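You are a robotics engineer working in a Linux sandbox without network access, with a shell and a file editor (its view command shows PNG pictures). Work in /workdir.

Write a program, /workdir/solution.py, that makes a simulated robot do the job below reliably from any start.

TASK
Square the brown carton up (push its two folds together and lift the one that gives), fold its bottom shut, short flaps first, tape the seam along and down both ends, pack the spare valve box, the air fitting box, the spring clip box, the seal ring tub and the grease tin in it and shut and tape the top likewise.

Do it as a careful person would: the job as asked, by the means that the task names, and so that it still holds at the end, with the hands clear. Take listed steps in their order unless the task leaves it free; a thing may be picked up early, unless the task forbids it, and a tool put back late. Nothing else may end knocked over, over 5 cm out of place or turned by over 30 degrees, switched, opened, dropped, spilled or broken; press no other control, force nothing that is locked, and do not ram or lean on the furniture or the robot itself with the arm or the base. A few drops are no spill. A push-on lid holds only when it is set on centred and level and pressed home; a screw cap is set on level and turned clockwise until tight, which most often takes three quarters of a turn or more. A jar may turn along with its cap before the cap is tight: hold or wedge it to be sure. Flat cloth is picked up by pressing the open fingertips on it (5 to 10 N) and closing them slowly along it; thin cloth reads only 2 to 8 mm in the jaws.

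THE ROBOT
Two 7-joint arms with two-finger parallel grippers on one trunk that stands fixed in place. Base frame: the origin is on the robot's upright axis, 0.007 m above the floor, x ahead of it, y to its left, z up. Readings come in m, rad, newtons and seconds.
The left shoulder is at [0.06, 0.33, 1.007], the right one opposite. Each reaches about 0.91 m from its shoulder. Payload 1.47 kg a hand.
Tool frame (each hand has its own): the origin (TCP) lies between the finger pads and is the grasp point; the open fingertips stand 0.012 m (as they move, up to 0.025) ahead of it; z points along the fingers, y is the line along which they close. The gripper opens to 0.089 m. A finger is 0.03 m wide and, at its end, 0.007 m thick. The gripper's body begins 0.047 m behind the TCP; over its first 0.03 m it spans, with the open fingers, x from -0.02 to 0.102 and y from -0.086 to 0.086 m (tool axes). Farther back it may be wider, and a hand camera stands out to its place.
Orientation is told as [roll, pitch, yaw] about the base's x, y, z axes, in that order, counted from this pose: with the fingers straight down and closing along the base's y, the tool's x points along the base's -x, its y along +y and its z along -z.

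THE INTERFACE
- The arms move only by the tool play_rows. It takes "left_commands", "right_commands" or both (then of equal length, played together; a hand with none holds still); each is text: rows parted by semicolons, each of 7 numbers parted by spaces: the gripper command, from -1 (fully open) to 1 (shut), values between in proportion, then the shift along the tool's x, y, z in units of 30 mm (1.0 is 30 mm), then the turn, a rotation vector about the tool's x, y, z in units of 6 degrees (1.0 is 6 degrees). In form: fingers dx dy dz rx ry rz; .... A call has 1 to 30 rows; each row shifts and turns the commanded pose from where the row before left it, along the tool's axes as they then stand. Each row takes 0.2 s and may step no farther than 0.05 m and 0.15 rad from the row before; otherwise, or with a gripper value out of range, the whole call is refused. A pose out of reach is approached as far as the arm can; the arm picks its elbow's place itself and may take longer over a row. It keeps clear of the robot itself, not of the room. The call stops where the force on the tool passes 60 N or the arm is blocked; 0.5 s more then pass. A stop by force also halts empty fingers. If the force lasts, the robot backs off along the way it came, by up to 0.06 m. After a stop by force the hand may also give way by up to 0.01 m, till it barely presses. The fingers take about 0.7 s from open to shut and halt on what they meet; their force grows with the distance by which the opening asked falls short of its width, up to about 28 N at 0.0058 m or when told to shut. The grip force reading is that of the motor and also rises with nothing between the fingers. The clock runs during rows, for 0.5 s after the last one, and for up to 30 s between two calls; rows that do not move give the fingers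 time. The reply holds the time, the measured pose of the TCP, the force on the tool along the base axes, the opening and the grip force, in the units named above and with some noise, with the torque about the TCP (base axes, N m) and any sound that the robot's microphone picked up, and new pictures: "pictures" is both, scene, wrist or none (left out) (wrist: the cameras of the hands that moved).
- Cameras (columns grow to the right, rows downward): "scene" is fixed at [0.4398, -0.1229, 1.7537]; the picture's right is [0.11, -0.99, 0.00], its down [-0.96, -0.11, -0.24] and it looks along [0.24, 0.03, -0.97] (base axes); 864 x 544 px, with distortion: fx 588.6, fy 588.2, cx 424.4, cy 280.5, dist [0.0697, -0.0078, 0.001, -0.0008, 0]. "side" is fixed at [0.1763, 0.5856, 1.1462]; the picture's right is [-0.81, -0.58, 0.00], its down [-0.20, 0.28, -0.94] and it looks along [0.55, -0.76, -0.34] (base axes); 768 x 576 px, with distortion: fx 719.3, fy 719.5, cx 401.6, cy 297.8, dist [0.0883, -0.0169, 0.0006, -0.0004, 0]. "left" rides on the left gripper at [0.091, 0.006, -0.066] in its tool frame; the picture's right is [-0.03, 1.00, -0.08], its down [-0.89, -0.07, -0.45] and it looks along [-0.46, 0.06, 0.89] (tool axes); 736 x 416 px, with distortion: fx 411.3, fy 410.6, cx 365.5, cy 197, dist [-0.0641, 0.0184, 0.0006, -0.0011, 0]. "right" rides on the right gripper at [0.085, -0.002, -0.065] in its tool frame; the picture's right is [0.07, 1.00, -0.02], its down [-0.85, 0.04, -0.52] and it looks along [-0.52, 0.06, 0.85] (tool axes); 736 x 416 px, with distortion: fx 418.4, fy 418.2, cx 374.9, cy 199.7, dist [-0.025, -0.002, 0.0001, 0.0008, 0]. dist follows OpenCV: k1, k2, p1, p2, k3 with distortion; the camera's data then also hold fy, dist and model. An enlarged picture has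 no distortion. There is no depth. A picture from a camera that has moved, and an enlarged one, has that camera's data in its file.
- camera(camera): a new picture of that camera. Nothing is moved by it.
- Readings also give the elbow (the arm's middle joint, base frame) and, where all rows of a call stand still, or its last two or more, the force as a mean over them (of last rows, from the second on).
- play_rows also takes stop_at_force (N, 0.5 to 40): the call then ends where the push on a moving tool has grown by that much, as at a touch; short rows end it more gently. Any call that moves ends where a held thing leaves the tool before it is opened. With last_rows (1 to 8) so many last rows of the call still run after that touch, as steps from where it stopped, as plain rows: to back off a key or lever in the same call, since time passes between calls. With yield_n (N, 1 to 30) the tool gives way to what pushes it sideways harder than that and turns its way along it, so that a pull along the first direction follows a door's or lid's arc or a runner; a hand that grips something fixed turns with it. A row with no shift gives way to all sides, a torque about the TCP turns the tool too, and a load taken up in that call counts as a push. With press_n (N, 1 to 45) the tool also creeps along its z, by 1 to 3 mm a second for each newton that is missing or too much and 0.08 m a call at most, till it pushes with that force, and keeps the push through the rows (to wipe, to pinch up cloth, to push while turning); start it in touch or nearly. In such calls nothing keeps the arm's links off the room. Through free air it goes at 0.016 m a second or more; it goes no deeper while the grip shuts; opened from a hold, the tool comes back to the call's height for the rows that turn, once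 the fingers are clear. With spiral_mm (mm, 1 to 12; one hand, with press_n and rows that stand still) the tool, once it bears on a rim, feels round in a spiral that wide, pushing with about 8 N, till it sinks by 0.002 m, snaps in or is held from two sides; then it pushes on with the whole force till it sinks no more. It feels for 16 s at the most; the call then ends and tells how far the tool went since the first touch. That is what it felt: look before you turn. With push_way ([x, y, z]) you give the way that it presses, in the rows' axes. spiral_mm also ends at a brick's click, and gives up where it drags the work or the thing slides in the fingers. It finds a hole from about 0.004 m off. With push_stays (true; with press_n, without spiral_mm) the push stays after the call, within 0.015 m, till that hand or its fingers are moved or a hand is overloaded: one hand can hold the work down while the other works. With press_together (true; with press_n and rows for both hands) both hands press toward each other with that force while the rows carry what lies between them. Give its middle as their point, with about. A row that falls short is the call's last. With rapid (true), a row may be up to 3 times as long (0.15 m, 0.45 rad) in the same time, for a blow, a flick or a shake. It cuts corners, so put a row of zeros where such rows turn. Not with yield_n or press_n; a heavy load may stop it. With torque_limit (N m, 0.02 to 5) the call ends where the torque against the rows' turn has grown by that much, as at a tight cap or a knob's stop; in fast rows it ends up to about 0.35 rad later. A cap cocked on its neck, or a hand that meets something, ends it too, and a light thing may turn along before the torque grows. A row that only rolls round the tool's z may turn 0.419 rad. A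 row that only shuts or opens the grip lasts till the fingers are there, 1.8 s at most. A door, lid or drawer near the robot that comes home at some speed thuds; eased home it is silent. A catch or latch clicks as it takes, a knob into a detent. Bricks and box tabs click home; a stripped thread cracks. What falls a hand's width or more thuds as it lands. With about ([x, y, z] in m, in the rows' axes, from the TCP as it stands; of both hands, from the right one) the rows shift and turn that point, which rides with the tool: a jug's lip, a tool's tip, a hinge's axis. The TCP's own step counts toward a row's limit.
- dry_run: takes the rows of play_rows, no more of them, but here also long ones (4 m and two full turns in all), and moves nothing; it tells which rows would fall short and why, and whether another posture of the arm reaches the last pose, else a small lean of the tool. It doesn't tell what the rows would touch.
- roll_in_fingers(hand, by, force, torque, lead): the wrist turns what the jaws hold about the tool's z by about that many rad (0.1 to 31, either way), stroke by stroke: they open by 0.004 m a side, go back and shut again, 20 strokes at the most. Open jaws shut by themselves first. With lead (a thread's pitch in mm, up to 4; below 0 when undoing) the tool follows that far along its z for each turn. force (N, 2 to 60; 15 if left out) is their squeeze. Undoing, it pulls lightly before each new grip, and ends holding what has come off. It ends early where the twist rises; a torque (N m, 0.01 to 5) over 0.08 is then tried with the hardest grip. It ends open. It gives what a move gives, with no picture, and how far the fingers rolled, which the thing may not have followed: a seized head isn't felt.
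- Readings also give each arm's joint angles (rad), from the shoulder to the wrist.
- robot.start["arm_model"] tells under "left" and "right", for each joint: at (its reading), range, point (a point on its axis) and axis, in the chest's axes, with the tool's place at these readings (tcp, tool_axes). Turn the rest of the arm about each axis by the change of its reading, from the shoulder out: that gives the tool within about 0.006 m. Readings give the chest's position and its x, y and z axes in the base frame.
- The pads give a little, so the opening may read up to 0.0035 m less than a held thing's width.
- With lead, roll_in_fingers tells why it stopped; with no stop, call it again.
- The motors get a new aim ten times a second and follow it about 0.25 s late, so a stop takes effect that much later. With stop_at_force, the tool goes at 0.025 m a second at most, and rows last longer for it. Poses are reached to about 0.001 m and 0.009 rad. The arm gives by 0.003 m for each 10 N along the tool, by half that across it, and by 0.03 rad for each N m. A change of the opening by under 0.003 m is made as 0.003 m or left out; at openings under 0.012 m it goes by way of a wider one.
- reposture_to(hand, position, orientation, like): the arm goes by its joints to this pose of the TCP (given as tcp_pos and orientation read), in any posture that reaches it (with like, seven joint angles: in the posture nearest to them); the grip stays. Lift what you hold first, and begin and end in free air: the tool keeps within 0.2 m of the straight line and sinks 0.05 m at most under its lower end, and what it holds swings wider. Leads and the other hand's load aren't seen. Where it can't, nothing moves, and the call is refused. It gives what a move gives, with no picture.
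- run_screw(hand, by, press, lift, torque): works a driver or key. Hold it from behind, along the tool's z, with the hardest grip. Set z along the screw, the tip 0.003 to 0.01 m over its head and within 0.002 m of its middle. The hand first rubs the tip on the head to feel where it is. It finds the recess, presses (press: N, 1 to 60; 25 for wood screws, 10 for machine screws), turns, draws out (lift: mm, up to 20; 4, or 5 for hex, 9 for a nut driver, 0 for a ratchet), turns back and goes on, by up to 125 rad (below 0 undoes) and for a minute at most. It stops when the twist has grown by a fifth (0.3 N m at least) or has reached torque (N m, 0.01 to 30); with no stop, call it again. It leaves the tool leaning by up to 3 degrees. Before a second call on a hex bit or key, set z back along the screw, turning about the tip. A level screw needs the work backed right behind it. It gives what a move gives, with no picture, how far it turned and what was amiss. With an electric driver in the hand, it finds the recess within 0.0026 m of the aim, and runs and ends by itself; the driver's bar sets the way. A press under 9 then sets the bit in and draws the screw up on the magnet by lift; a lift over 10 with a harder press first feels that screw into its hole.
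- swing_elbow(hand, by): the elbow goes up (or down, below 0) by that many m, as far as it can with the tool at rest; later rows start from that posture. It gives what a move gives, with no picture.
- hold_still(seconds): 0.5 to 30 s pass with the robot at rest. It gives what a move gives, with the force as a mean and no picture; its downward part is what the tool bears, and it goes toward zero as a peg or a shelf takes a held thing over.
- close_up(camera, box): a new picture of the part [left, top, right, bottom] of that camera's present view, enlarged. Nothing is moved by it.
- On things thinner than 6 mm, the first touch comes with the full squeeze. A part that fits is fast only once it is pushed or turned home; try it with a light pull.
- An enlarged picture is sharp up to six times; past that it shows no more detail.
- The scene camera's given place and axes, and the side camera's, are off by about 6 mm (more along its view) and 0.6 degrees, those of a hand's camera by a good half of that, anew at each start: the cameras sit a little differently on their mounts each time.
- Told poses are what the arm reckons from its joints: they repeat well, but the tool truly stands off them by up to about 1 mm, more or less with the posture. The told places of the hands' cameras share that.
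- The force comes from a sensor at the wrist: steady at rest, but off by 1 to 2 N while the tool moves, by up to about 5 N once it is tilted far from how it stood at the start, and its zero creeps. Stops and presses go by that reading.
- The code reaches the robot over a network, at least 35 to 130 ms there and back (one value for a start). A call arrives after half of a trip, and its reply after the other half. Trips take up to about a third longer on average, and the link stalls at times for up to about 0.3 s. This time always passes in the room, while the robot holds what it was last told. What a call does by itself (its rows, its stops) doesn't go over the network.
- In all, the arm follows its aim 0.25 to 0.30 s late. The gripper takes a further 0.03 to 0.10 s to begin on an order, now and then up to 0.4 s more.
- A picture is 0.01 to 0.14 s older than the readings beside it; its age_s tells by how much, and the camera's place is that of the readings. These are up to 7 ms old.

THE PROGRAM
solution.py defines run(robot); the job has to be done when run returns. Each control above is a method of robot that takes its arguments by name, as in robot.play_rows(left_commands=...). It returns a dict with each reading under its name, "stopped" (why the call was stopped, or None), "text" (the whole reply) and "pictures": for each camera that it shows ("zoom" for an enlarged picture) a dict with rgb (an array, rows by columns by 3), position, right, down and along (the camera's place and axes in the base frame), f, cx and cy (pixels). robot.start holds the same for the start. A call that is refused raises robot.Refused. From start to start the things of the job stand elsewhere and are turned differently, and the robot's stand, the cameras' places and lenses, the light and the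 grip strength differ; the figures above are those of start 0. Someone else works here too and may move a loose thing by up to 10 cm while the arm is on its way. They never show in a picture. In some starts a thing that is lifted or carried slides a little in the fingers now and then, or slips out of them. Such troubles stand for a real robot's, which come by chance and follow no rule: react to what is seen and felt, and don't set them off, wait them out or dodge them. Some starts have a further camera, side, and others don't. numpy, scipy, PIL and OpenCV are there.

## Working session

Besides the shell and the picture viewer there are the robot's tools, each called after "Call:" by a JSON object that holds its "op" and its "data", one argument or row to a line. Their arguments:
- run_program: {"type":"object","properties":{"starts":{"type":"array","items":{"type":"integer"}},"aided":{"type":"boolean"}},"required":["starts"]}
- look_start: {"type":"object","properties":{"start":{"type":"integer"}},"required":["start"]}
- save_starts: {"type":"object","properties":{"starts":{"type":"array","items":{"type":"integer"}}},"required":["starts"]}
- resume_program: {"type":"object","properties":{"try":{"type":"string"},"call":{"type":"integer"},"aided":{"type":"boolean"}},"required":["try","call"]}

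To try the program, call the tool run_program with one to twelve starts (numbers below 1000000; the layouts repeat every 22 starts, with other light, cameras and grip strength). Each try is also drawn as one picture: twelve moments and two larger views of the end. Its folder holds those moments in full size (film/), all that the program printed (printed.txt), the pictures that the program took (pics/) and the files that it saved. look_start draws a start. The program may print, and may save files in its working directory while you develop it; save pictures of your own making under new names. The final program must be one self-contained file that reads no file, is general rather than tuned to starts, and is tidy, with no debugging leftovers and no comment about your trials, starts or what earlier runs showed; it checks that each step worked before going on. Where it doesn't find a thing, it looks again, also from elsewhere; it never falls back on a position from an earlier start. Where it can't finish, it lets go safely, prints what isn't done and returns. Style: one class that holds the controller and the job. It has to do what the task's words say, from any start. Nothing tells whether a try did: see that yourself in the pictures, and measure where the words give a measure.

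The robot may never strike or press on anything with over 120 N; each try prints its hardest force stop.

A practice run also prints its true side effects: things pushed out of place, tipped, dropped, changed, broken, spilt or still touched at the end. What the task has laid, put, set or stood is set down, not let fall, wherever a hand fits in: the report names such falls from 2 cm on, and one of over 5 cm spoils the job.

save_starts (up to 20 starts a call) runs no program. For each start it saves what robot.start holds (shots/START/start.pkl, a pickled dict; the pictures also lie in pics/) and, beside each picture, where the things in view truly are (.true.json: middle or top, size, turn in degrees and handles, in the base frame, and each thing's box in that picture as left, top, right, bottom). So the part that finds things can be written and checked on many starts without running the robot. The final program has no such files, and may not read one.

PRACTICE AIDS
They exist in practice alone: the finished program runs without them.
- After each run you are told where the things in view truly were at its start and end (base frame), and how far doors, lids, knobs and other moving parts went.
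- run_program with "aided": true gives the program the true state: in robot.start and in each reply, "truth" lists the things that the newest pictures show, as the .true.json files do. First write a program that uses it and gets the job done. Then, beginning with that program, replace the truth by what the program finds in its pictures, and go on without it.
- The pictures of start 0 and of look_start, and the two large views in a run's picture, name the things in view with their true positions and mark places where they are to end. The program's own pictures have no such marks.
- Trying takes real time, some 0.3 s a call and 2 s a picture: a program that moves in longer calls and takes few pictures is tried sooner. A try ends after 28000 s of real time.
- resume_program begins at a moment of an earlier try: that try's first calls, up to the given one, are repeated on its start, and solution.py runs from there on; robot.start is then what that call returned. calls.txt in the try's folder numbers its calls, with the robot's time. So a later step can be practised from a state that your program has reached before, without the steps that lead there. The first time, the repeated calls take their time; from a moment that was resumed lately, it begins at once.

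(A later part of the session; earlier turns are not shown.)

```bash
cd /workdir && cat src/b_ctl.py src/c_see.py
```

```text
class CartonPacker:
    """The controller and the job. A step that cannot be done raises RuntimeError."""

    def __init__(self, robot):
        self.robot = robot
        self.now = robot.start
        self.arms = {hand: self.read_arm(hand) for hand in HANDS}
        self.aim = {hand: self.pose(hand) for hand in HANDS}
        self.opening = {hand: self.now[hand + "_opening"] for hand in HANDS}
        self.holding = {hand: False for hand in HANDS}
        self.sounds = []
        self.table = 0.76  # its height: a guess for the first look, then felt
        self.edges = []  # its front and left edge, each as an inward normal and a distance
        self.spot = None  # where on it the carton is worked on
        self.foot, self.heading, self.middle = None, ACROSS, ON_SIDE  # how the carton rests
        self.items = {}  # those that are on the table
        self.gun = None  # the tape gun's pose on the table
        self.gun_home = None
        self.gun_in_hand = None

    # ------------------------------------------------------------------------------------------------ kinematics

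    def read_arm(self, hand):
        start = self.robot.start
        model = start["arm_model"][hand]
        axes, origin = np.array(start["chest axes"]), np.array(start["chest position"])
        return dict(at=np.array(model["at"]), range=np.array(model["range"]).T,
                    points=np.array(model["point"]) @ axes + origin,
                    axes=np.array([unit(axis) for axis in np.array(model["axis"]) @ axes]),
                    tcp=np.array(model["tcp"]) @ axes + origin,
                    rotation=Rotation.from_matrix((np.array(model["tool_axes"]) @ axes).T).as_matrix())

    def forward(self, hand, joints):
        """The tool's pose at these joint angles, and the Jacobian."""
        arm = self.arms[hand]
        turns = Rotation.from_rotvec(arm["axes"] * (joints - arm["at"])[:, None]).as_matrix()
        rotation, shift = np.eye(3), np.zeros(3)
        points, axes = np.empty((7, 3)), np.empty((7, 3))
        for i in range(7):
            points[i], axes[i] = rotation @ arm["points"][i] + shift, rotation @ arm["axes"][i]
            rotation = rotation @ turns[i]
            shift = points[i] - rotation @ arm["points"][i]
        tcp = rotation @ arm["tcp"] + shift
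        return (tcp, rotation @ arm["rotation"]), np.vstack([np.cross(axes, tcp - points).T, 0.3 * axes.T])

    def inverse(self, hand, pose, like=None):
        """Joint angles for a pose, near a posture; by default the one with the elbow up."""
        if like is None:
            side = 1 if hand == "left" else -1
            bearing = self.bearing(hand, pose[0])
            roll = wrap(heading_of(pose[1][:, 0]) - bearing)
            like = [-side * np.radians(bearing), 0.4, 0, 1.5, 0, 1.0, side * np.radians(roll)]
        joints = np.array(like, float)
        low, high = self.arms[hand]["range"]
        for _ in range(200):
            (tcp, rotation), jacobian = self.forward(hand, joints)
            error = np.append(pose[0] - tcp, 0.3 * Rotation.from_matrix(pose[1] @ rotation.T).as_rotvec())
            size = np.linalg.norm(error)
            if size < 3e-4:
                return joints
            step = jacobian.T @ np.linalg.solve(jacobian @ jacobian.T + (1e-5 + 0.02 * size) * np.eye(6), error)
            joints = np.clip(joints + step * min(1, 0.4 / np.abs(step).max()), low + 0.02, high - 0.02)
        raise RuntimeError(f"the {hand} arm does not reach {np.round(pose[0], 3)}")

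    def bearing(self, hand, point):
        return heading_of(point - self.arms[hand]["points"][0])

    def within_reach(self, hand, pose):
        """Whether the wrist is near enough to the shoulder in this pose."""
        along = pose[1][:, 2]
        wrist = pose[0] - 0.247 * along - self.arms[hand]["points"][0]
        return np.linalg.norm(wrist - 0.076 * unit(wrist - along * (wrist @ along))) < 0.632

    # ---------------------------------------------------------------------------------------------------- motion

    def call(self, control, **arguments):
        reply = getattr(self.robot, control)(**arguments)
        if "left_tcp_pos" in reply:
            self.now = reply
        for line in reply["text"].splitlines():
            if line.startswith("heard:"):
                self.sounds += [sound.strip() for sound in line[6:].split(",")]
        return reply

    def pose(self, hand):
        rotation = Rotation.from_euler("xyz", self.now[hand + "_orientation"]).as_matrix() @ DOWN
        return np.array(self.now[hand + "_tcp_pos"]), rotation

    def force(self, hand):
        return np.array(self.now[hand + "_wrist_force"])

    def has_hold(self, hand):
        """Whether something keeps the jaws from the opening that was asked."""
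        return self.now[hand + "_opening"] > self.opening[hand] + 0.004

    def move(self, speed=0.2, spin=40, **ways):
        """Takes the hands named (left=, right=) through a pose or a list of poses, in step.

        With stop_at_force, it returns whether a touch ended the move. It also ends where a held thing is lost.
        """
        options = {key: ways.pop(key) for key in list(ways) if key not in HANDS}
        ways = {hand: [way] if isinstance(way, tuple) else way for hand, way in ways.items()}
        steps, last = [], {hand: self.aim[hand] for hand in ways}
        for poses in zip(*ways.values()):
            goal = dict(zip(ways, poses))
            shifts = {hand: goal[hand][0] - last[hand][0] for hand in ways}
            turns = {hand: Rotation.from_matrix(last[hand][1].T @ goal[hand][1]).as_rotvec() for hand in ways}
            seconds = max(max(np.linalg.norm(shifts[hand]) / speed, np.degrees(np.linalg.norm(turns[hand])) / spin)
                          for hand in ways)
            for part in np.linspace(0, 1, int(seconds / 0.2) + 2)[1:]:
                steps.append({hand: (last[hand][0] + part * shifts[hand],
                                     last[hand][1] @ Rotation.from_rotvec(part * turns[hand]).as_matrix())
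                              for hand in ways})
            last = goal
        for first in range(0, len(steps), 30):
            chunk = steps[first:first + 30]
            commands = {hand + "_commands": ";".join(self.row(hand, step[hand]) for step in chunk) for hand in ways}
            reply = self.call("play_rows", **commands, **options)
            short = "out of reach" in reply["text"]
            if not (reply["stopped"] or short):
                continue
            self.aim.update({hand: self.pose(hand) for hand in ways})
            if short:
                raise RuntimeError("a pose was out of reach")
            if "left the tool" not in reply["stopped"]:
                if "stop_at_force" in options:
                    return True
                raise RuntimeError("a move was stopped: " + reply["stopped"])
            if any(self.holding[hand] and not self.has_hold(hand) for hand in ways):
                return False
            done = np.argmin([sum(np.linalg.norm(step[hand][0] - self.aim[hand][0])
                                  + 0.1 * np.linalg.norm(step[hand][1] - self.aim[hand][1]) for hand in ways)
                              for step in chunk])
            rest = {hand: [step[hand] for step in steps[first + done:]] for hand in ways}
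            return self.move(speed, spin, **rest, **options)
        return False

    def row(self, hand, pose):
        """The row that takes a hand on from its aim to a pose, which becomes its aim."""
        position, rotation = self.aim[hand]
        self.aim[hand] = pose
        numbers = [np.clip(1 - 2 * self.opening[hand] / OPEN, -1, 1), *(rotation.T @ (pose[0] - position) / 0.03),
                   *(Rotation.from_matrix(rotation.T @ pose[1]).as_rotvec(degrees=True) / 6)]
        return " ".join(f"{number:.5f}" for number in numbers)

    def move_pairs(self, pairs, **options):
        return self.move(left=[pair[0] for pair in pairs], right=[pair[1] for pair in pairs], **options)

    def shift(self, hand, *steps, **options):
        """Moves a hand by one vector after another."""
        return self.move(**{hand: [shifted(self.aim[hand], by) for by in np.cumsum(steps, axis=0)]}, **options)

    def fingers(self, hand, opening):
        self.opening[hand] = opening
        self.move(**{hand: self.aim[hand]})

    def travel(self, hand, pose, like=None):
        """Takes an arm through free air to a pose, in a chosen posture."""
        goal = self.inverse(hand, pose, like)
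        for parts in (1, 3):
            start = np.array(self.now[hand + "_joint angles"])
            try:
                for part in range(1, parts + 1):
                    joints = start + (goal - start) * part / parts
                    self.reposture(hand, pose if part == parts else self.forward(hand, joints)[0], joints)
                return
            except self.robot.Refused:
                continue
        raise RuntimeError(f"the {hand} arm found no way to {np.round(pose[0], 3)}")

    def reposture(self, hand, pose, joints):
        for _ in range(3):
            reply = self.call("reposture_to", hand=hand, position=pose[0].tolist(), like=joints.tolist(),
                              orientation=Rotation.from_matrix(pose[1] @ DOWN).as_euler("xyz").tolist())
            self.aim[hand] = self.pose(hand)
            if not reply["stopped"]:
                return
            if "left the tool" not in reply["stopped"]:
                break
        raise RuntimeError("a move was stopped: " + reply["stopped"])

    def rest(self, hand):
        """Takes an arm up and out of the way, to where its camera overlooks its side of the table."""
        self.travel(hand, (np.array([0.57, 0.24 if hand == "left" else -0.5, 1.22]), tool(0, 36)))

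    def press_down(self, hand, force, depth=0.03):
        """Lowers a hand until it touches, and then presses with a force."""
        if not self.shift(hand, -depth * Z, stop_at_force=3):
            return False
        self.shift(hand, -(force - 2) / STIFFNESS * Z, speed=0.04)
        return True

    def drag(self, hand, start, end, opening, force):
        """Presses the fingertips on a thing at one pose and slides it over the table to another."""
        self.travel(hand, shifted(start, 0.09 * Z))
        self.opening[hand] = opening
        self.move(**{hand: shifted(start, 0.015 * Z)}, speed=0.1)
        if self.press_down(hand, force):
            self.move(**{hand: shifted(end, (self.aim[hand][0][2] - end[0][2]) * Z)}, speed=0.07, spin=15)
        self.shift(hand, 0.1 * Z)

    # ---------------------------------------------------------------------------------------------------- seeing

    def picture(self, camera):
        return self.call("camera", camera=camera)["pictures"][camera]

    def overlook_carton(self):
        """A picture of the work spot, from high above it."""
        self.travel("right", (self.spot + [-0.07, -0.06, 0.46], tool(0, 33)))
        if self.opening["right"] < OPEN:
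            self.fingers("right", OPEN)
        return self.picture("right")

    def look_for_items(self, names):
        self.rest("left")
        self.find_items([self.picture("left")], names)

    def look_closely(self, name, pose):
        self.travel("left", shifted(pose, 0.03 * Z - 0.075 * pose[1][:, 2]))
        self.fingers("left", OPEN)
        before = self.items[name]
        self.find_items([self.picture("left")], [name])
        return np.linalg.norm(self.items[name]["foot"] - before["foot"]) < 0.015

    def look_at_sleeve(self):
        return self.find_sleeve(self.overlook_carton())

    def look_at_carton(self, shut):
        self.find_carton(self.overlook_carton(), shut)

    def look_at_gun(self):
        self.rest("right")
        self.find_gun(self.picture("right"))

    def gun_is_still_there(self):
        before = self.gun
        self.find_gun(self.picture("right"))
        return np.linalg.norm(self.gun[0] - before[0]) < 0.02
```

```bash
cd /workdir && cat src/d_job.py
```

```text
    # ------------------------------------------------------------------------------------------ clearing the table

    def get_bearings(self):
        """Finds the table, its height and what is on it, and picks the spot to work on."""
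        for hand in HANDS:
            self.rest(hand)
        pictures = [self.picture(hand) for hand in HANDS]
        self.find_edges(pictures)
        self.survey(pictures)
        things = [*self.items.values(), self.flat_carton()]
        free = max((point for point in self.table_points(0.06) if self.within_reach("left", placed(point, tool(0, 15)))),
                   key=lambda point: min(distance_to(thing, point)[0] for thing in things))
        rotation = tool(self.bearing("left", free), 15)
        self.travel("left", touching(free + 0.12 * Z, Z, rotation))
        self.opening["left"] = 0
        self.shift("left", -0.09 * Z, speed=0.08)
        if not self.shift("left", -0.07 * Z, stop_at_force=3):
            raise RuntimeError("the table was not felt")
        position, rotation = self.pose("left")
        self.table = (position + rotation @ [-0.0135, 0, TIP[2] - 0.002])[2] - 0.002
        self.shift("left", 0.1 * Z)
        self.rest("left")
        self.find_edges(pictures)
        self.survey(pictures)
        normal, distance = self.edges[0]
        x = max(0.6, (distance + 0.07 * normal[1]) / normal[0] + 0.133)
        y = min(-0.05, 0.33 - np.sqrt(max(0.7 ** 2 - (x - 0.06) ** 2, 0)))
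        self.spot = np.array([x, y, self.table])

    def table_points(self, margin):
        """A grid over the left part of the table."""
        points = np.array([(x, y, self.table) for x in np.arange(0.46, 0.9, 0.015) for y in np.arange(-0.1, 0.5, 0.015)])
        return points[self.inside_table(points) > margin]

    def inside_table(self, points):
        return np.min([points @ normal - distance for normal, distance in self.edges], axis=0)

    def flat_carton(self):
        return dict(foot=self.at(-HALF_WIDTH, 0, 0), heading=self.heading, size=(0.42, 0.275, 0.013), round=False)

    def standing_carton(self):
        return dict(foot=self.spot, heading=ASKEW, size=(0.26, 0.19, 0.2), round=False)

    def others(self, name):
        return [item for other, item in self.items.items() if other != name]

    def grip_pose(self, item, heading, pitch, lead=0):
        point = item["foot"] + lead * level(heading) + (item["size"][2] - 0.008) * Z
        return placed(point, tool(heading, pitch), np.array([0, 0, 0.012]))

    def room_for_hand(self, pose, item, obstacles):
        points = hand_points(pose, item["size"][1] + 0.016)
        return min([distance_to(thing, points).min() for thing in obstacles], default=1)

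    def plan_grip(self, item, obstacles, pitches, lead=0, least_room=0.002):
        """The heading and pitch from which the left hand takes an item best, or None."""
        bearing = self.bearing("left", item["foot"])
        headings = bearing + np.arange(-90, 91, 15) if item["round"] else item["heading"] + np.array([0, 180])
        choices = []
        for heading, pitch in itertools.product(headings, pitches):
            pose = self.grip_pose(item, heading, pitch, lead)
            aside = abs(wrap(heading - bearing))
            if aside < 125 and self.within_reach("left", pose) and self.within_reach("left", shifted(pose, 0.1 * Z)):
                room = self.room_for_hand(pose, item, obstacles)
                if room > least_room:
                    choices.append((min(room, 0.015) - 3e-5 * (aside + abs(pitch)), heading, pitch))
        return max(choices)[1:] if choices else None

    def ready_to_pack(self, name, items):
        """Whether an item is out of the carton's way and can be gripped as its slot asks."""
        item, kind = items[name], ITEMS[name]
        obstacles = [self.standing_carton()] + [items[other] for other in items if other != name]
        return (outline_of(item)[:, 1].min() > self.spot[1] + 0.18
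                and self.plan_grip(item, obstacles, [kind["pitch"]], kind["lead"]) is not None)

    def plan_parking(self, name, pitch, carton):
        """A place for an item where it is ready to pack and keeps no other item from being so."""
        ready = [other for other in self.items if other != name and self.ready_to_pack(other, self.items)]
        obstacles = self.others(name) + [carton]
        shoulder = self.arms["left"]["points"][0]
        points = self.table_points(0.04)
        points = points[points[:, 1] > self.spot[1] + 0.215]
        best_range = 0.66 + 0.004 * ITEMS[name]["pitch"]
        cost = np.abs(np.linalg.norm((points - shoulder)[:, :2], axis=1) - best_range) + 0.2 * points[:, 1]
        for room, aside in itertools.product((0.012, 0.005), (0, 30, -30, 60, -60, 90)):
            for point in points[np.argsort(cost)]:
                item = dict(self.items[name], foot=point, heading=self.bearing("left", point) + aside)
                outline, pose = outline_of(item), self.grip_pose(item, item["heading"], pitch)
                if (self.inside_table(outline).min() < 0.02 or outline[:, 1].min() < self.spot[1] + 0.19
                        or min(distance_to(thing, outline).min() for thing in obstacles) < 0.01 + room
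                        or not self.within_reach("left", shifted(pose, 0.1 * Z))
                        or self.room_for_hand(pose, item, obstacles) < room):
                    continue
                grown = dict(item, size=np.add(item["size"], (room, room, 0)),
                             foot=point + 0.008 * level(self.bearing("left", point)))
                if all(self.ready_to_pack(other, {**self.items, name: grown}) for other in [name] + ready):
                    return item
        raise RuntimeError(f"there is no room to put the {name} aside")

    def plan_pull(self, name, carton):
        """The pitch of the hand and the free place for sliding an item within easier reach, or None."""
        item, obstacles = self.items[name], self.others(name) + [carton]
        top, bearing = item["size"][2] * Z, self.bearing("left", item["foot"])
        pitch = next((pitch for pitch in (20, 35, 45, 52, 58)
                      if self.within_reach("left", touching(item["foot"] + top, Z, tool(bearing, pitch)))), 62)
        points, outline = self.table_points(0.07), outline_of(item)
        gaps = [min(distance_to(thing, outline).min() - 0.001, 0.012) for thing in obstacles]
        for point in points[np.argsort(np.linalg.norm(points - item["foot"], axis=1))]:
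            path = np.vstack([outline + part * (point - item["foot"]) for part in np.linspace(0.1, 1, 10)])
            beyond = dict(item, foot=point + 0.025 * level(bearing))
            if (all(distance_to(thing, path).min() > gap for thing, gap in zip(obstacles, gaps))
                    and self.plan_grip(dict(item, foot=point), obstacles, (10, 25), least_room=0.01)
                    and self.plan_grip(beyond, [], (10, 25))):
                return pitch, point
        return None

    def make_room(self):
        """Puts aside the items that are in the carton's way or awkward to take."""
        for _ in range(20):
            waiting = [name for name in self.items if not self.ready_to_pack(name, self.items)]
            if not waiting:
                self.look_for_items(list(ITEMS))
                if all(self.ready_to_pack(name, self.items) for name in self.items):
                    return
            else:
                self.rearrange(waiting, self.flat_carton())
        raise RuntimeError("the items could not be put aside")

    def rearrange(self, names, carton):
        """Parks one of these items or, if none can be gripped, slides one nearer."""
        names = sorted(names, key=lambda name: (self.items[name]["foot"][1] > self.spot[1] + 0.22,
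                                                self.items[name]["foot"][0]))
        for name in names:
            grip = self.plan_grip(self.items[name], self.others(name) + [carton], (10, 25, 40))
            if grip:
                parked = self.plan_parking(name, grip[1], carton)
                if self.pick(name, *grip):
                    self.park(name, parked, grip[1])
                return
        for name in names:
            pull = self.plan_pull(name, carton)
            if pull:
                self.pull(name, *pull)
                return
        raise RuntimeError("these cannot be reached: " + ", ".join(names))

    def pull(self, name, pitch, point):
        rotation = tool(self.bearing("left", self.items[name]["foot"]), pitch)
        top = self.items[name]["size"][2] * Z
        if self.look_closely(name, touching(self.items[name]["foot"] + top, Z, rotation)):
            start = touching(self.items[name]["foot"] + top, Z, rotation)
            self.drag("left", start, touching(point + top, Z, rotation), 0, 9)
            self.look_for_items(list(self.items))

    def pick(self, name, heading, pitch, lead=0):
        """Lifts an item with the left hand. If that fails, it looks anew where the items are."""
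        if not self.look_closely(name, self.grip_pose(self.items[name], heading, pitch)):
            return False
        item = self.items[name]
        if not item["round"]:
            heading += wrap(2 * (item["heading"] - heading)) / 2
        pose = self.grip_pose(item, heading, pitch, lead)
        self.opening["left"] = item["size"][1] + 0.016
        self.move(left=[shifted(pose, 0.055 * Z), shifted(pose, 0.032 * Z)], speed=0.12)
        if not self.move(left=pose, stop_at_force=5):
            self.fingers("left", item["size"][1] - 0.014)
            self.holding["left"] = self.has_hold("left")
            item["size"] = (item["size"][0], self.now["left_opening"] + 0.001, item["size"][2])
        self.move(left=shifted(pose, 0.07 * Z), speed=0.12)
        return self.still_carrying()

    def still_carrying(self):
        """Whether the left hand has its item; if not, it looks anew where the items are."""
        if self.holding["left"] and self.has_hold("left"):
            return True
        self.holding["left"] = False
        self.look_for_items(list(self.items))
        return False

    def set_down(self, item, pose):
        """Lowers the held item from 0.03 m above a pose until it stands, and lets go."""
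        self.move(left=shifted(pose, -0.008 * Z), stop_at_force=3)
        self.holding["left"] = False
        self.fingers("left", item["size"][1] + 0.006)

    def park(self, name, parked, pitch):
        parked["size"] = self.items[name]["size"]
        pose = self.grip_pose(parked, parked["heading"], pitch)
        self.move(left=[self.halfway(shifted(pose, 0.07 * Z)), shifted(pose, 0.07 * Z), shifted(pose, 0.03 * Z)])
        if self.still_carrying():
            self.set_down(parked, pose)
            self.shift("left", 0.1 * Z)
            self.items[name] = parked

    def halfway(self, pose):
        """A pose halfway to another, by which the left hand turns the way that its wrist allows."""
        position, rotation = self.aim["left"]
        bearing = self.bearing("left", position)
        here, there = (wrap(heading_of(axes[:, 0]) - bearing) for axes in (rotation, pose[1]))
        return (position + pose[0]) / 2, turn(Z, (there - here) / 2) @ rotation

    # --------------------------------------------------------------------------------------------- squaring it up

    def at(self, along, across, height):
        """A point by the carton: along its length toward the left, across it away from the robot, over the table."""
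        return self.foot + along * level(self.heading) + across * level(self.heading - 90) + height * Z

    def square_up(self):
        for _ in range(9):
            angle = self.look_at_sleeve()
            if angle > 72:
                return
            if angle > 14:
                self.set_creases()
            elif np.linalg.norm(self.foot - self.spot) > 0.015 or abs(self.heading - ACROSS) > 5:
                self.slide_flat_carton()
            else:
                self.open_sleeve()
        raise RuntimeError("the carton does not stay square")

    def slide_flat_carton(self):
        spot = np.array([-0.0135, 0, 0.012])
        start = placed(self.at(-HALF_WIDTH, 0, 0.012), tool(self.heading - 90, 15), spot)
        end = placed(self.spot - HALF_WIDTH * level(ACROSS), tool(ACROSS - 90, 15), spot)
        self.drag("right", start, end, OPEN, 8)

    def open_sleeve(self):
        """Pushes the flat carton's two folds together, and lifts the right one along its arc."""
        edge = np.array([-0.015, 0, 0.0215])

        def hands(angle, force):
            give, climb = force / STIFFNESS, np.interp(angle, [55, 90], [0, 0.06])
            left = self.at(HALF_LENGTH + 0.002 - give - climb * cos(angle), 0, 0.001 + climb * sin(angle))
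            right = self.at(give - HALF_LENGTH - 0.003 - 2 * HALF_WIDTH * cos(angle), 0,
                            2 * HALF_WIDTH * sin(angle) - 0.005 - angle / 15000)
            return (placed(left, tool(self.heading, -np.clip(angle - 60, 0, 35)), edge),
                    placed(right, tool(self.heading - 180, -np.clip(angle - 45, 0, 20)), edge))

        beside = hands(2, -16)
        for hand, pose in zip(HANDS, beside):
            self.travel(hand, shifted(pose, 0.1 * Z))
            self.opening[hand] = 0.055
        self.move_pairs([[shifted(pose, 0.02 * Z) for pose in beside]], speed=0.1)
        if not self.move_pairs([[shifted(pose, 0.002 * Z) for pose in beside]], stop_at_force=4):
            self.move_pairs([hands(2, -8), hands(2, 24)], speed=0.025)
            arc = [(5, 24), (10, 18), (20, 10), (30, 6), (45, 4), (60, 3), (75, 2), (90, 1), (100, 1)]
            self.move_pairs([hands(*step) for step in arc], speed=0.045)
            self.move_pairs([hands(angle, -4) for angle in (85, 70, 55, 40)] + [hands(25, -25)], speed=0.1)
        self.move(**{hand: shifted(self.aim[hand], 0.15 * Z + side * 0.03 * level(self.heading))
                     for hand, side in zip(HANDS, (1, -1))})
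        self.rest("left")

    def set_creases(self):
        """Pins the half open carton by a flap and folds it well past square, so that it springs back to square."""
        away, edge = level(self.heading - 90), np.array([-0.015, 0, 0.0215])
        pin = placed(self.at(-0.02, -0.121, 0), tool(self.heading - 180, 0, 55))
        self.travel("left", shifted(pin, 0.11 * Z - 0.09 * away), POSTURE_PIN)
        self.opening.update(left=0, right=0.055)
        self.move(left=[shifted(pin, 0.018 * Z - 0.03 * away), shifted(pin, 0.018 * Z)], speed=0.1)
        self.move(left=shifted(pin, -0.003 * Z), speed=0.03)

        def on_fold(angle, gap=0.003):
            point = self.at(-HALF_LENGTH - gap - 2 * HALF_WIDTH * cos(angle), 0, 2 * HALF_WIDTH * sin(angle) - 0.012)
            return placed(point, tool(self.heading - 180, -20), edge)

        def on_wall(angle, gap=BOARD):
            point = self.at(-HALF_LENGTH - 0.158 * cos(angle) - gap * sin(angle), 0,
                            BOARD + 0.158 * sin(angle) - gap * cos(angle))
< truncated lines 270-354 >
..._up(self):
        self.tip_over(ON_FLAPS)
        self.turn_askew()

    def stand_upright(self):
        self.turn_across()
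        self.tip_over(ON_SIDE, ON_BOTTOM)
        self.turn_askew()

    # ------------------------------------------------------------------------------------------ folding the flaps

    def on_short_flap(self, end, angle, radius, across):
        """A point on the outside of the near (1) or far (-1) short flap, and the normal there."""
        out = end * level(self.heading)
        normal = cos(angle) * out + sin(angle) * Z
        hinge = self.at(end * (HALF_LENGTH + BOARD / 2), across, self.middle + HALF_HEIGHT - SHORT_DROP)
        return hinge + radius * (cos(angle) * Z - sin(angle) * out) + BOARD / 2 * normal, normal

    def on_long_flap(self, hand, angle):
        """The pose of a hand that bears on the edge of its long flap, firmly enough to lead it by friction."""
        if hand == "left":
            side, along, rotation = 1, 0.07, tool(self.heading - 90, 0, -20)
        else:
            side, along, rotation = -1, -0.03, tool(self.heading + 90, -22)
        radius = FLAP - np.interp(angle, [0, 30, 60, 90], [0.0095, 0.0055, 0.0025, 0.0005])
        across = HALF_WIDTH + BOARD / 2 * (1 + cos(angle)) - radius * sin(angle)
        height = self.middle + HALF_HEIGHT + radius * cos(angle) + BOARD / 2 * sin(angle)
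        return placed(self.at(along, side * across, height), rotation)

    def fold_shut(self):
        """Folds the four flaps that stand up. It ends with the left hand pressing on the seam."""
        def near_flap(angle, gap=0):
            point, normal = self.on_short_flap(1, angle, np.interp(angle, [20, 55], [0.068, 0.045]), -0.027)
            return touching(point + gap * normal, normal, tool(self.heading - 180, 50))

        def far_flap(angle, gap=0):
            point, normal = self.on_short_flap(-1, angle, np.interp(angle, [0, 90], [0.062, 0.076]), -0.036)
            return placed(point + gap * normal, tool(self.heading + 90, -12), np.array([0.0135, -0.046, 0.012]))

        # Both short flaps go down together; the open right hand then spans the gap and holds the two.
        self.travel("right", shifted(far_flap(0, 0.016), 0.07 * Z))
        self.fingers("right", OPEN)
        self.travel("left", shifted(near_flap(0, 0.016), 0.07 * Z))
        self.fingers("left", 0)
        self.move(left=near_flap(0, 0.016), right=far_flap(0, 0.016), speed=0.1)
        angles = [(0, 0), (15, 15), (32, 28), (50, 38), (68, 48), (85, 60), (100, 75), (100, 90)]
        self.move_pairs([(near_flap(near), far_flap(far)) for near, far in angles]
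                        + [(near_flap(100), far_flap(90, -0.011))], speed=0.05)
        self.shift("left", 0.03 * Z + 0.02 * level(self.heading), 0.12 * Z + 0.04 * level(self.heading))

        # Half folded, the left long flap keeps the short ones down, and the right hand is free for its own.
        self.move(left=shifted(self.on_long_flap("left", 0), 0.04 * Z))
        self.move(left=[self.on_long_flap("left", angle) for angle in (0, 5, 15, 30, 40, 50)], speed=0.045)
        self.shift("right", -0.12 * self.aim["right"][1][:, 2], speed=0.12)
        self.opening["right"] = 0
        self.move(right=shifted(self.on_long_flap("right", 0), 0.03 * Z), speed=0.05)
        self.move(right=[self.on_long_flap("right", angle) for angle in (0, 5, 15, 30, 45, 60, 75, 90)], speed=0.045)
        self.shift("right", 0.025 * level(self.heading + 90) - 0.003 * Z, speed=0.04)
        self.move(left=[self.on_long_flap("left", angle) for angle in (60, 75, 90)], speed=0.045)
        self.shift("left", -0.02 * Z, speed=0.04)
        self.shift("right", 0.03 * Z, 0.1 * Z + 0.1 * level(self.heading + 90))
        proud = self.pose("left")[0][2] - self.on_long_flap("left", 90)[0][2]
        if not -0.004 < proud < 0.008:
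            raise RuntimeError("the flaps did not close flat")

    # ---------------------------------------------------------------------------------------------------- taping

    def holding_gun(self, gun):
        """The pose of the right hand that gives the gun a pose."""
        position, rotation = self.gun_in_hand
        return gun[0] + gun[1] @ position, gun[1] @ rotation

    def roller_at(self, along, height, slope, across=0):
        """The pose that puts the roller at a point by the seam, with the handle rising at a slope along it."""
        back = cos(slope) * level(self.heading) + sin(slope) * Z
        side = level(self.heading + 90)
        point = self.at(along, across, self.middle + HALF_HEIGHT + BOARD / 2 + height)
        return self.holding_gun((point, np.column_stack([-back, np.cross(back, side), side])))

    def carrying_pose(self):
        return np.array([0.52, -0.48, self.table + 0.3]), tool(-20, 40)

    def take_gun(self):
        """Takes up the gun by its handle, and holds it upright beside the carton."""
        for _ in range(6):
            self.gun_in_hand = GUN_GRIP, tool(0, 38)
            self.look_at_gun()
            grip = self.holding_gun(self.gun)
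            if not self.within_reach("right", shifted(grip, 0.05 * Z)):
                self.pull_gun()
                continue
            self.travel("right", shifted(grip, 0.1 * Z))
            self.fingers("right", 0.05)
            if not self.gun_is_still_there():
                continue
            grip = self.holding_gun(self.gun)
            self.move(right=shifted(grip, 0.045 * Z))
            self.move(right=grip, stop_at_force=4)
            if np.linalg.norm(self.pose("right")[0] - grip[0]) < 0.008:
                self.fingers("right", 0)
                self.holding["right"] = self.has_hold("right")
            if self.holding["right"]:
                self.note_gun_in_hand()
                self.shift("right", 0.06 * Z, speed=0.05)
                self.move(right=[shifted(grip, 0.12 * Z - 0.05 * X), self.carrying_pose()], speed=0.15)
            if self.holding["right"] and self.has_hold("right"):
                self.travel("right", self.roller_at(-0.16, 0.02, 81, -0.14), POSTURE_TAPE)
                if self.has_hold("right"):
                    self.measure_gun_in_hand()
                    return
            self.holding["right"] = False
            self.fingers("right", 0.05)
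            self.shift("right", 0.08 * Z)
        raise RuntimeError("the tape gun could not be taken up")

    def pull_gun(self):
        """Slides the gun nearer by its roll, and turns its handle somewhat toward the robot."""
        hub = self.gun[0] + self.gun[1] @ GUN_HUB
        bearing = self.bearing("right", hub)
        twist = np.clip(wrap(bearing - heading_of(self.gun[1][:, 0])), -30, 30)
        spot = np.array([-0.0135, 0, 0.017])
        start = placed(hub, tool(bearing - twist / 2, 45), spot)
        self.drag("right", start, placed(hub - 0.08 * level(bearing), tool(bearing + twist / 2, 45), spot), 0.075, 14)

    def put_gun_back(self):
        """Lays the gun down where it was found, or as near to that as the arm reaches."""
        home, axes = self.gun_home
        middle = home + axes @ GUN_MIDDLE
        nearer = -level(self.bearing("right", middle))
        choices = itertools.product(np.arange(0, 0.2, 0.01), range(-60, 61, 6))
        for distance, twist in sorted(choices, key=lambda choice: np.hypot((choice[0] / 0.04) ** 2, (choice[1] / 25) ** 2)):
            rotation = turn(Z, twist) @ axes
            self.gun = middle + distance * nearer - rotation @ GUN_MIDDLE, rotation
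            pose = self.holding_gun(self.gun)
            if self.within_reach("right", shifted(pose, 0.05 * Z)):
                break
        self.travel("right", self.carrying_pose())
        self.move(right=[shifted(pose, 0.12 * Z - 0.05 * X), shifted(pose, 0.035 * Z)], speed=0.15)
        if self.has_hold("right"):
            self.move(right=shifted(pose, 0.001 * Z), speed=0.03)
        self.holding["right"] = False
        self.fingers("right", 0.05)
        self.shift("right", 0.05 * Z, 0.08 * Z - 0.04 * X)

    def bear_on_wall(self, end, height, slope):
        """Presses the roller on the near (1) or far (-1) end wall; returns how far along the hand then aims."""
        along = end * (HALF_LENGTH + BOARD + ROLLER + 0.012)
        self.move(right=self.roller_at(along, height, slope), speed=0.1)
        free, push = self.force("right"), 0
        for _ in range(8):
            along -= end * np.clip((6.3 - push) / 650, -0.004, 0.009)
            self.move(right=self.roller_at(along, height, slope), speed=0.03)
            push = end * (self.force("right") - free) @ level(self.heading)
            if abs(push - 6.3) < 0.7:
                return along
        raise RuntimeError("the roller did not bear on the carton's end")

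    def roll(self, *way):
        """Leads the roller through points; returns how often tape was heard to come off the roll."""
        self.sounds = []
        self.move(right=[self.roller_at(*point) for point in way], speed=0.04, spin=20)
        return self.sounds.count("rip")

    def tape_seam(self):
        """Lays one strip up the far end, along the seam and down the near end, and cuts it."""
        self.take_gun()
        end, low = HALF_LENGTH + BOARD, ROLLER - 0.005
        self.move(right=[self.roller_at(-0.165, -0.052, 81, -0.1), self.roller_at(-0.165, -0.052, 81)], speed=0.15)
        far = self.bear_on_wall(-1, -0.052, 81)
        laid = [self.roll((far, -0.008, 76))]
        laid.append(self.roll((-end - 0.007, 0.002, 74), (-end - 0.003, 0.008, 73), (-end + 0.005, low, 73), (-0.025, low, 73)))

        # Tape and roller hold the flaps now; the left hand makes way, and then steadies the carton from the side.
        pin = placed(self.at(0, 0.025, self.middle + HALF_HEIGHT), tool(90, -30))
        away = level(self.heading - 90)
        lifted = shifted(self.aim["left"], 0.06 * Z + 0.01 * level(self.heading))
        self.move(left=[lifted, shifted(lifted, 0.12 * away), shifted(pin, 0.05 * Z + 0.16 * Y)])
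        laid.append(self.roll((0.06, low, 60), (end - 0.008, low, 42)))
        self.move(left=shifted(pin, 0.025 * Z))
        self.move(left=shifted(pin, -0.012 * Z), speed=0.04)
        self.roll((end, ROLLER, 40), (end + 0.02, ROLLER, 40))
        near = self.bear_on_wall(1, -0.01, 39)
        laid.append(self.sounds.count("rip"))
        laid.append(self.roll((near, -0.053, 39)))
        for slope in (44, 48, 51, 54):
            self.roll((near + 0.003, -0.053, slope))
            if "snap" in self.sounds:
                break
        print(laid, slope, self.sounds)
        self.move(right=[self.roller_at(0.165, -0.05, 45), self.roller_at(0.165, 0.05, 50)], speed=0.1)
        self.shift("left", 0.05 * Z, 0.05 * Z + 0.15 * Y)
        self.rest("left")
        self.move(right=self.roller_at(0, 0.06, 70, -0.17))
        self.put_gun_back()
        self.look_at_carton(shut=True)

    # --------------------------------------------------------------------------------------------------- packing

    def pack(self):
        for name in ITEMS:
            self.pack_item(name)

    def pack_item(self, name):
        kind = ITEMS[name]
        self.back_up_carton()
        self.look_for_items(list(self.items))
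        for _ in range(8):
            carton = self.standing_carton()
            grip = self.plan_grip(self.items[name], self.others(name) + [carton], [kind["pitch"]], kind["lead"], 0)
            if not grip:
                self.rearrange([name], carton)
            elif self.pick(name, *grip, kind["lead"]) and self.put_in(name):
                del self.items[name]
                return
        raise RuntimeError(f"the {name} could not be packed")

    def back_up_carton(self):
        """Sets the right fingertips against the carton's near long wall, so that it cannot be pushed that way."""
        away = level(self.heading - 90)
        pose = placed(self.at(0, -HALF_WIDTH - BOARD - 0.001, 0.08), tool(self.heading - 90, 60),
                      np.array([0.0145, 0, 0.012]))
        if np.linalg.norm(self.aim["right"][0] - pose[0]) > 0.02:
            self.travel("right", shifted(pose, 0.17 * Z - 0.06 * away))
            self.opening["right"] = OPEN
            self.move(right=shifted(pose, -0.03 * away))
        self.move(right=pose, speed=0.04)

    def put_in(self, name):
        """Carries the held item over the flaps, lowers it into the middle of the carton and on into its slot."""
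        kind, far = ITEMS[name], self.heading - 180
        item = dict(self.items[name], foot=self.at(*kind["slot"], 2 * BOARD))
        slot = self.grip_pose(item, far + kind["turn"], kind["pitch"], kind["lead"])
        gate = (self.at(0, 0, 0.275), tool(far, 18))
        self.move(left=(self.aim["left"][0] * [0.9, 1, 0] + gate[0][2] * Z, tool(heading_of(self.aim["left"][1][:, 0]), 18)))
        if not self.still_carrying():
            return False
        self.move(left=[self.halfway(gate), gate])
        self.move(left=[shifted(gate, -0.08 * Z), shifted(slot, 0.07 * Z), shifted(slot, 0.03 * Z)], stop_at_force=6)
        self.set_down(item, slot)
        self.move(left=shifted(slot, 0.045 * Z), speed=0.08)
        if kind["sweep"]:
            self.sweep(item, kind)
        self.move(left=[shifted(slot, 0.07 * Z), shifted(gate, -0.08 * Z), gate], speed=0.12)
        return True

    def sweep(self, item, kind):
        """Pushes a box from the middle of the carton over to the near long wall."""
        along, (_, width, height) = kind["slot"][0] - 0.6 * kind["lead"], item["size"]

        def finger(across, lift, roll):
            return placed(self.at(along, across, height + lift), tool(self.heading - 180, kind["pitch"], roll))

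        self.fingers("left", 0)
        start, end = width / 2 + 0.017, width + 0.008 - HALF_WIDTH
        self.move(left=finger(start, 0.022, 14), speed=0.08)
        self.move(left=[finger(start, -0.006, 14), finger(end, -0.006, -8)], stop_at_force=6)
        self.move(left=[finger(end + 0.01, -0.004, -8), finger(0, 0.03, 0)], speed=0.08)

    def clear_carton(self):
        self.shift("right", -0.06 * level(self.heading - 90), 0.17 * Z)
        self.rest("left")
        self.look_at_carton(shut=False)

    # --------------------------------------------------------------------------------------------------- the job

    def steps(self):
        return [("find the things", self.get_bearings),
                ("make room", self.make_room),
                ("square the carton up", self.square_up),
                ("stand it bottom up", self.stand_bottom_up),
                ("fold the bottom shut", self.fold_shut),
                ("tape the bottom", self.tape_seam),
                ("stand it upright", self.stand_upright),
                ("pack the items", self.pack),
                ("look", self.clear_carton),
                ("fold the top shut", self.fold_shut),
                ("tape the top", self.tape_seam)]
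```

```bash
cd /workdir && sed -n 262,360p src/d_job.py
```

```text
        def on_fold(angle, gap=0.003):
            point = self.at(-HALF_LENGTH - gap - 2 * HALF_WIDTH * cos(angle), 0, 2 * HALF_WIDTH * sin(angle) - 0.012)
            return placed(point, tool(self.heading - 180, -20), edge)

        def on_wall(angle, gap=BOARD):
            point = self.at(-HALF_LENGTH - 0.158 * cos(angle) - gap * sin(angle), 0,
                            BOARD + 0.158 * sin(angle) - gap * cos(angle))
            return placed(point, tool(self.heading - 180, -np.clip(110 - angle, 0, 20)), edge)

        self.travel("right", shifted(on_fold(16, 0.02), 0.15 * Z))
        self.move(right=on_fold(16, 0.02))
        self.move(right=[on_fold(angle) for angle in (20, 35, 50, 70, 85)]
                  + [on_wall(angle) for angle in (95, 105, 120, 134)], speed=0.07)
        self.move(right=[on_wall(angle, 0.008) for angle in (120, 100, 80, 65)], speed=0.08)
        self.shift("right", 0.12 * Z)
        self.shift("left", 0.022 * Z, -0.06 * away, 0.2 * Z + 0.15 * Y)
        self.rest("left")

    # ------------------------------------------------------------------------------------------ turning it about

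    def clasp(self, point, heading, pitch, inward, gap):
        """The poses of both hands with their fingertips a gap away from the carton's end walls."""
        return [touching(point + side * (HALF_LENGTH + BOARD + gap) * level(heading), side * level(heading),
                         tool(heading - 90, pitch) @ turn(X, -side * inward)) for side in (1, -1)]

    def tip_over(self, *rests):
        """Tips the carton away from the robot between both hands, a quarter turn for each rest that is given."""
        def hands(foot, heading, height, tipped, gap):
            offset = turn(level(heading), tipped) @ (0.03 * Z - 0.03 * level(heading - 90))
            return self.clasp(foot + height * Z + offset, heading, 75 - tipped, 65, gap)

        for hand, pose in zip(HANDS, hands(self.foot, self.heading, 0.21, 0, 0.06)):
            self.travel(hand, pose, POSTURE_TIP[hand])
            self.opening[hand] = 0
        for middle in rests:
            here = (self.foot, self.heading)
            self.move_pairs([hands(*here, 0.19, 0, 0.05), hands(*here, self.middle, 0, 0.04)], speed=0.1)
            before = self.force("left") - self.force("right")
            self.move_pairs([hands(*here, self.middle, 0, -0.007)], speed=0.05)
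            if (self.force("left") - self.force("right") - before) @ level(self.heading) < 5:
                raise RuntimeError("the carton was not felt between the hands")
            self.move_pairs([hands(self.foot + part * (self.spot - self.foot),
                                   self.heading + part * (ACROSS - self.heading), 0.19, 90 * part, -0.007)
                             for part in np.linspace(0, 1, 7)] + [hands(self.spot, ACROSS, middle + 0.012, 90, -0.007)],
                            speed=0.15, spin=35)
            self.foot, self.heading, self.middle = self.spot, ACROSS, middle
            self.move_pairs([hands(self.spot, ACROSS, middle - 0.002, 90, -0.007)], speed=0.03)
            self.move_pairs([hands(self.spot, ACROSS, middle, 90, 0.03)], speed=0.06)
            self.move_pairs([hands(self.spot, ACROSS, 0.21, tipped, 0.06) for tipped in (90, 45, 0)])
        self.move_pairs([hands(self.spot, ACROSS, 0.3, 0, 0.08)])
        self.rest("left")
        self.look_at_carton(shut=False)

    def turn_askew(self):
        """Turns the open carton on the spot, by its near long flap."""
        for _ in range(3):
            def pinch(part):
                heading = self.heading + part * (ASKEW - self.heading)
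                point = self.foot + part * (self.spot - self.foot) - (HALF_WIDTH + BOARD / 2) * level(heading - 90)
                return point + (self.middle + HALF_HEIGHT + 0.07) * Z, tool(heading - 180)

            self.travel("right", shifted(pinch(0), 0.09 * Z))
            self.fingers("right", 0.06)
            self.move(right=pinch(0), speed=0.1)
            self.fingers("right", 0)
            self.move(right=[pinch(part) for part in np.linspace(0, 1, 7)], speed=0.1, spin=30)
            self.fingers("right", 0.04)
            self.shift("right", 0.09 * Z)
            self.foot, self.heading = self.spot, ASKEW
            self.look_at_carton(shut=False)
            if np.linalg.norm(self.foot - self.spot) < 0.02 and abs(self.heading - ASKEW) < 5:
                return
        raise RuntimeError("the carton could not be turned")

    def turn_across(self):
        """Turns the shut carton back on the spot, between both hands."""
        def hands(part, gap, lift=0):
            point = self.foot + part * (self.spot - self.foot) + (self.middle + 0.025 + lift) * Z
            return self.clasp(point, self.heading + part * (ACROSS - self.heading), 40, 18, gap)

        for hand, pose in zip(HANDS[::-1], hands(0, 0.02, 0.1)[::-1]):
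            self.travel(hand, pose)
            self.opening[hand] = 0
        self.move_pairs([hands(0, 0.02, 0.06), hands(0, 0.02), hands(0, -0.007)], speed=0.05)
        self.move_pairs([hands(part, -0.007) for part in np.linspace(0, 1, 11)], speed=0.1, spin=25)
        self.move_pairs([hands(1, 0.02)], speed=0.05)
        self.move_pairs([hands(1, 0.06, 0.12)])
        self.foot, self.heading = self.spot, ACROSS
        self.rest("left")
        self.look_at_carton(shut=True)

    def stand_bottom_up(self):
        self.tip_over(ON_FLAPS)
        self.turn_askew()

    def stand_upright(self):
        self.turn_across()
        self.tip_over(ON_SIDE, ON_BOTTOM)
```

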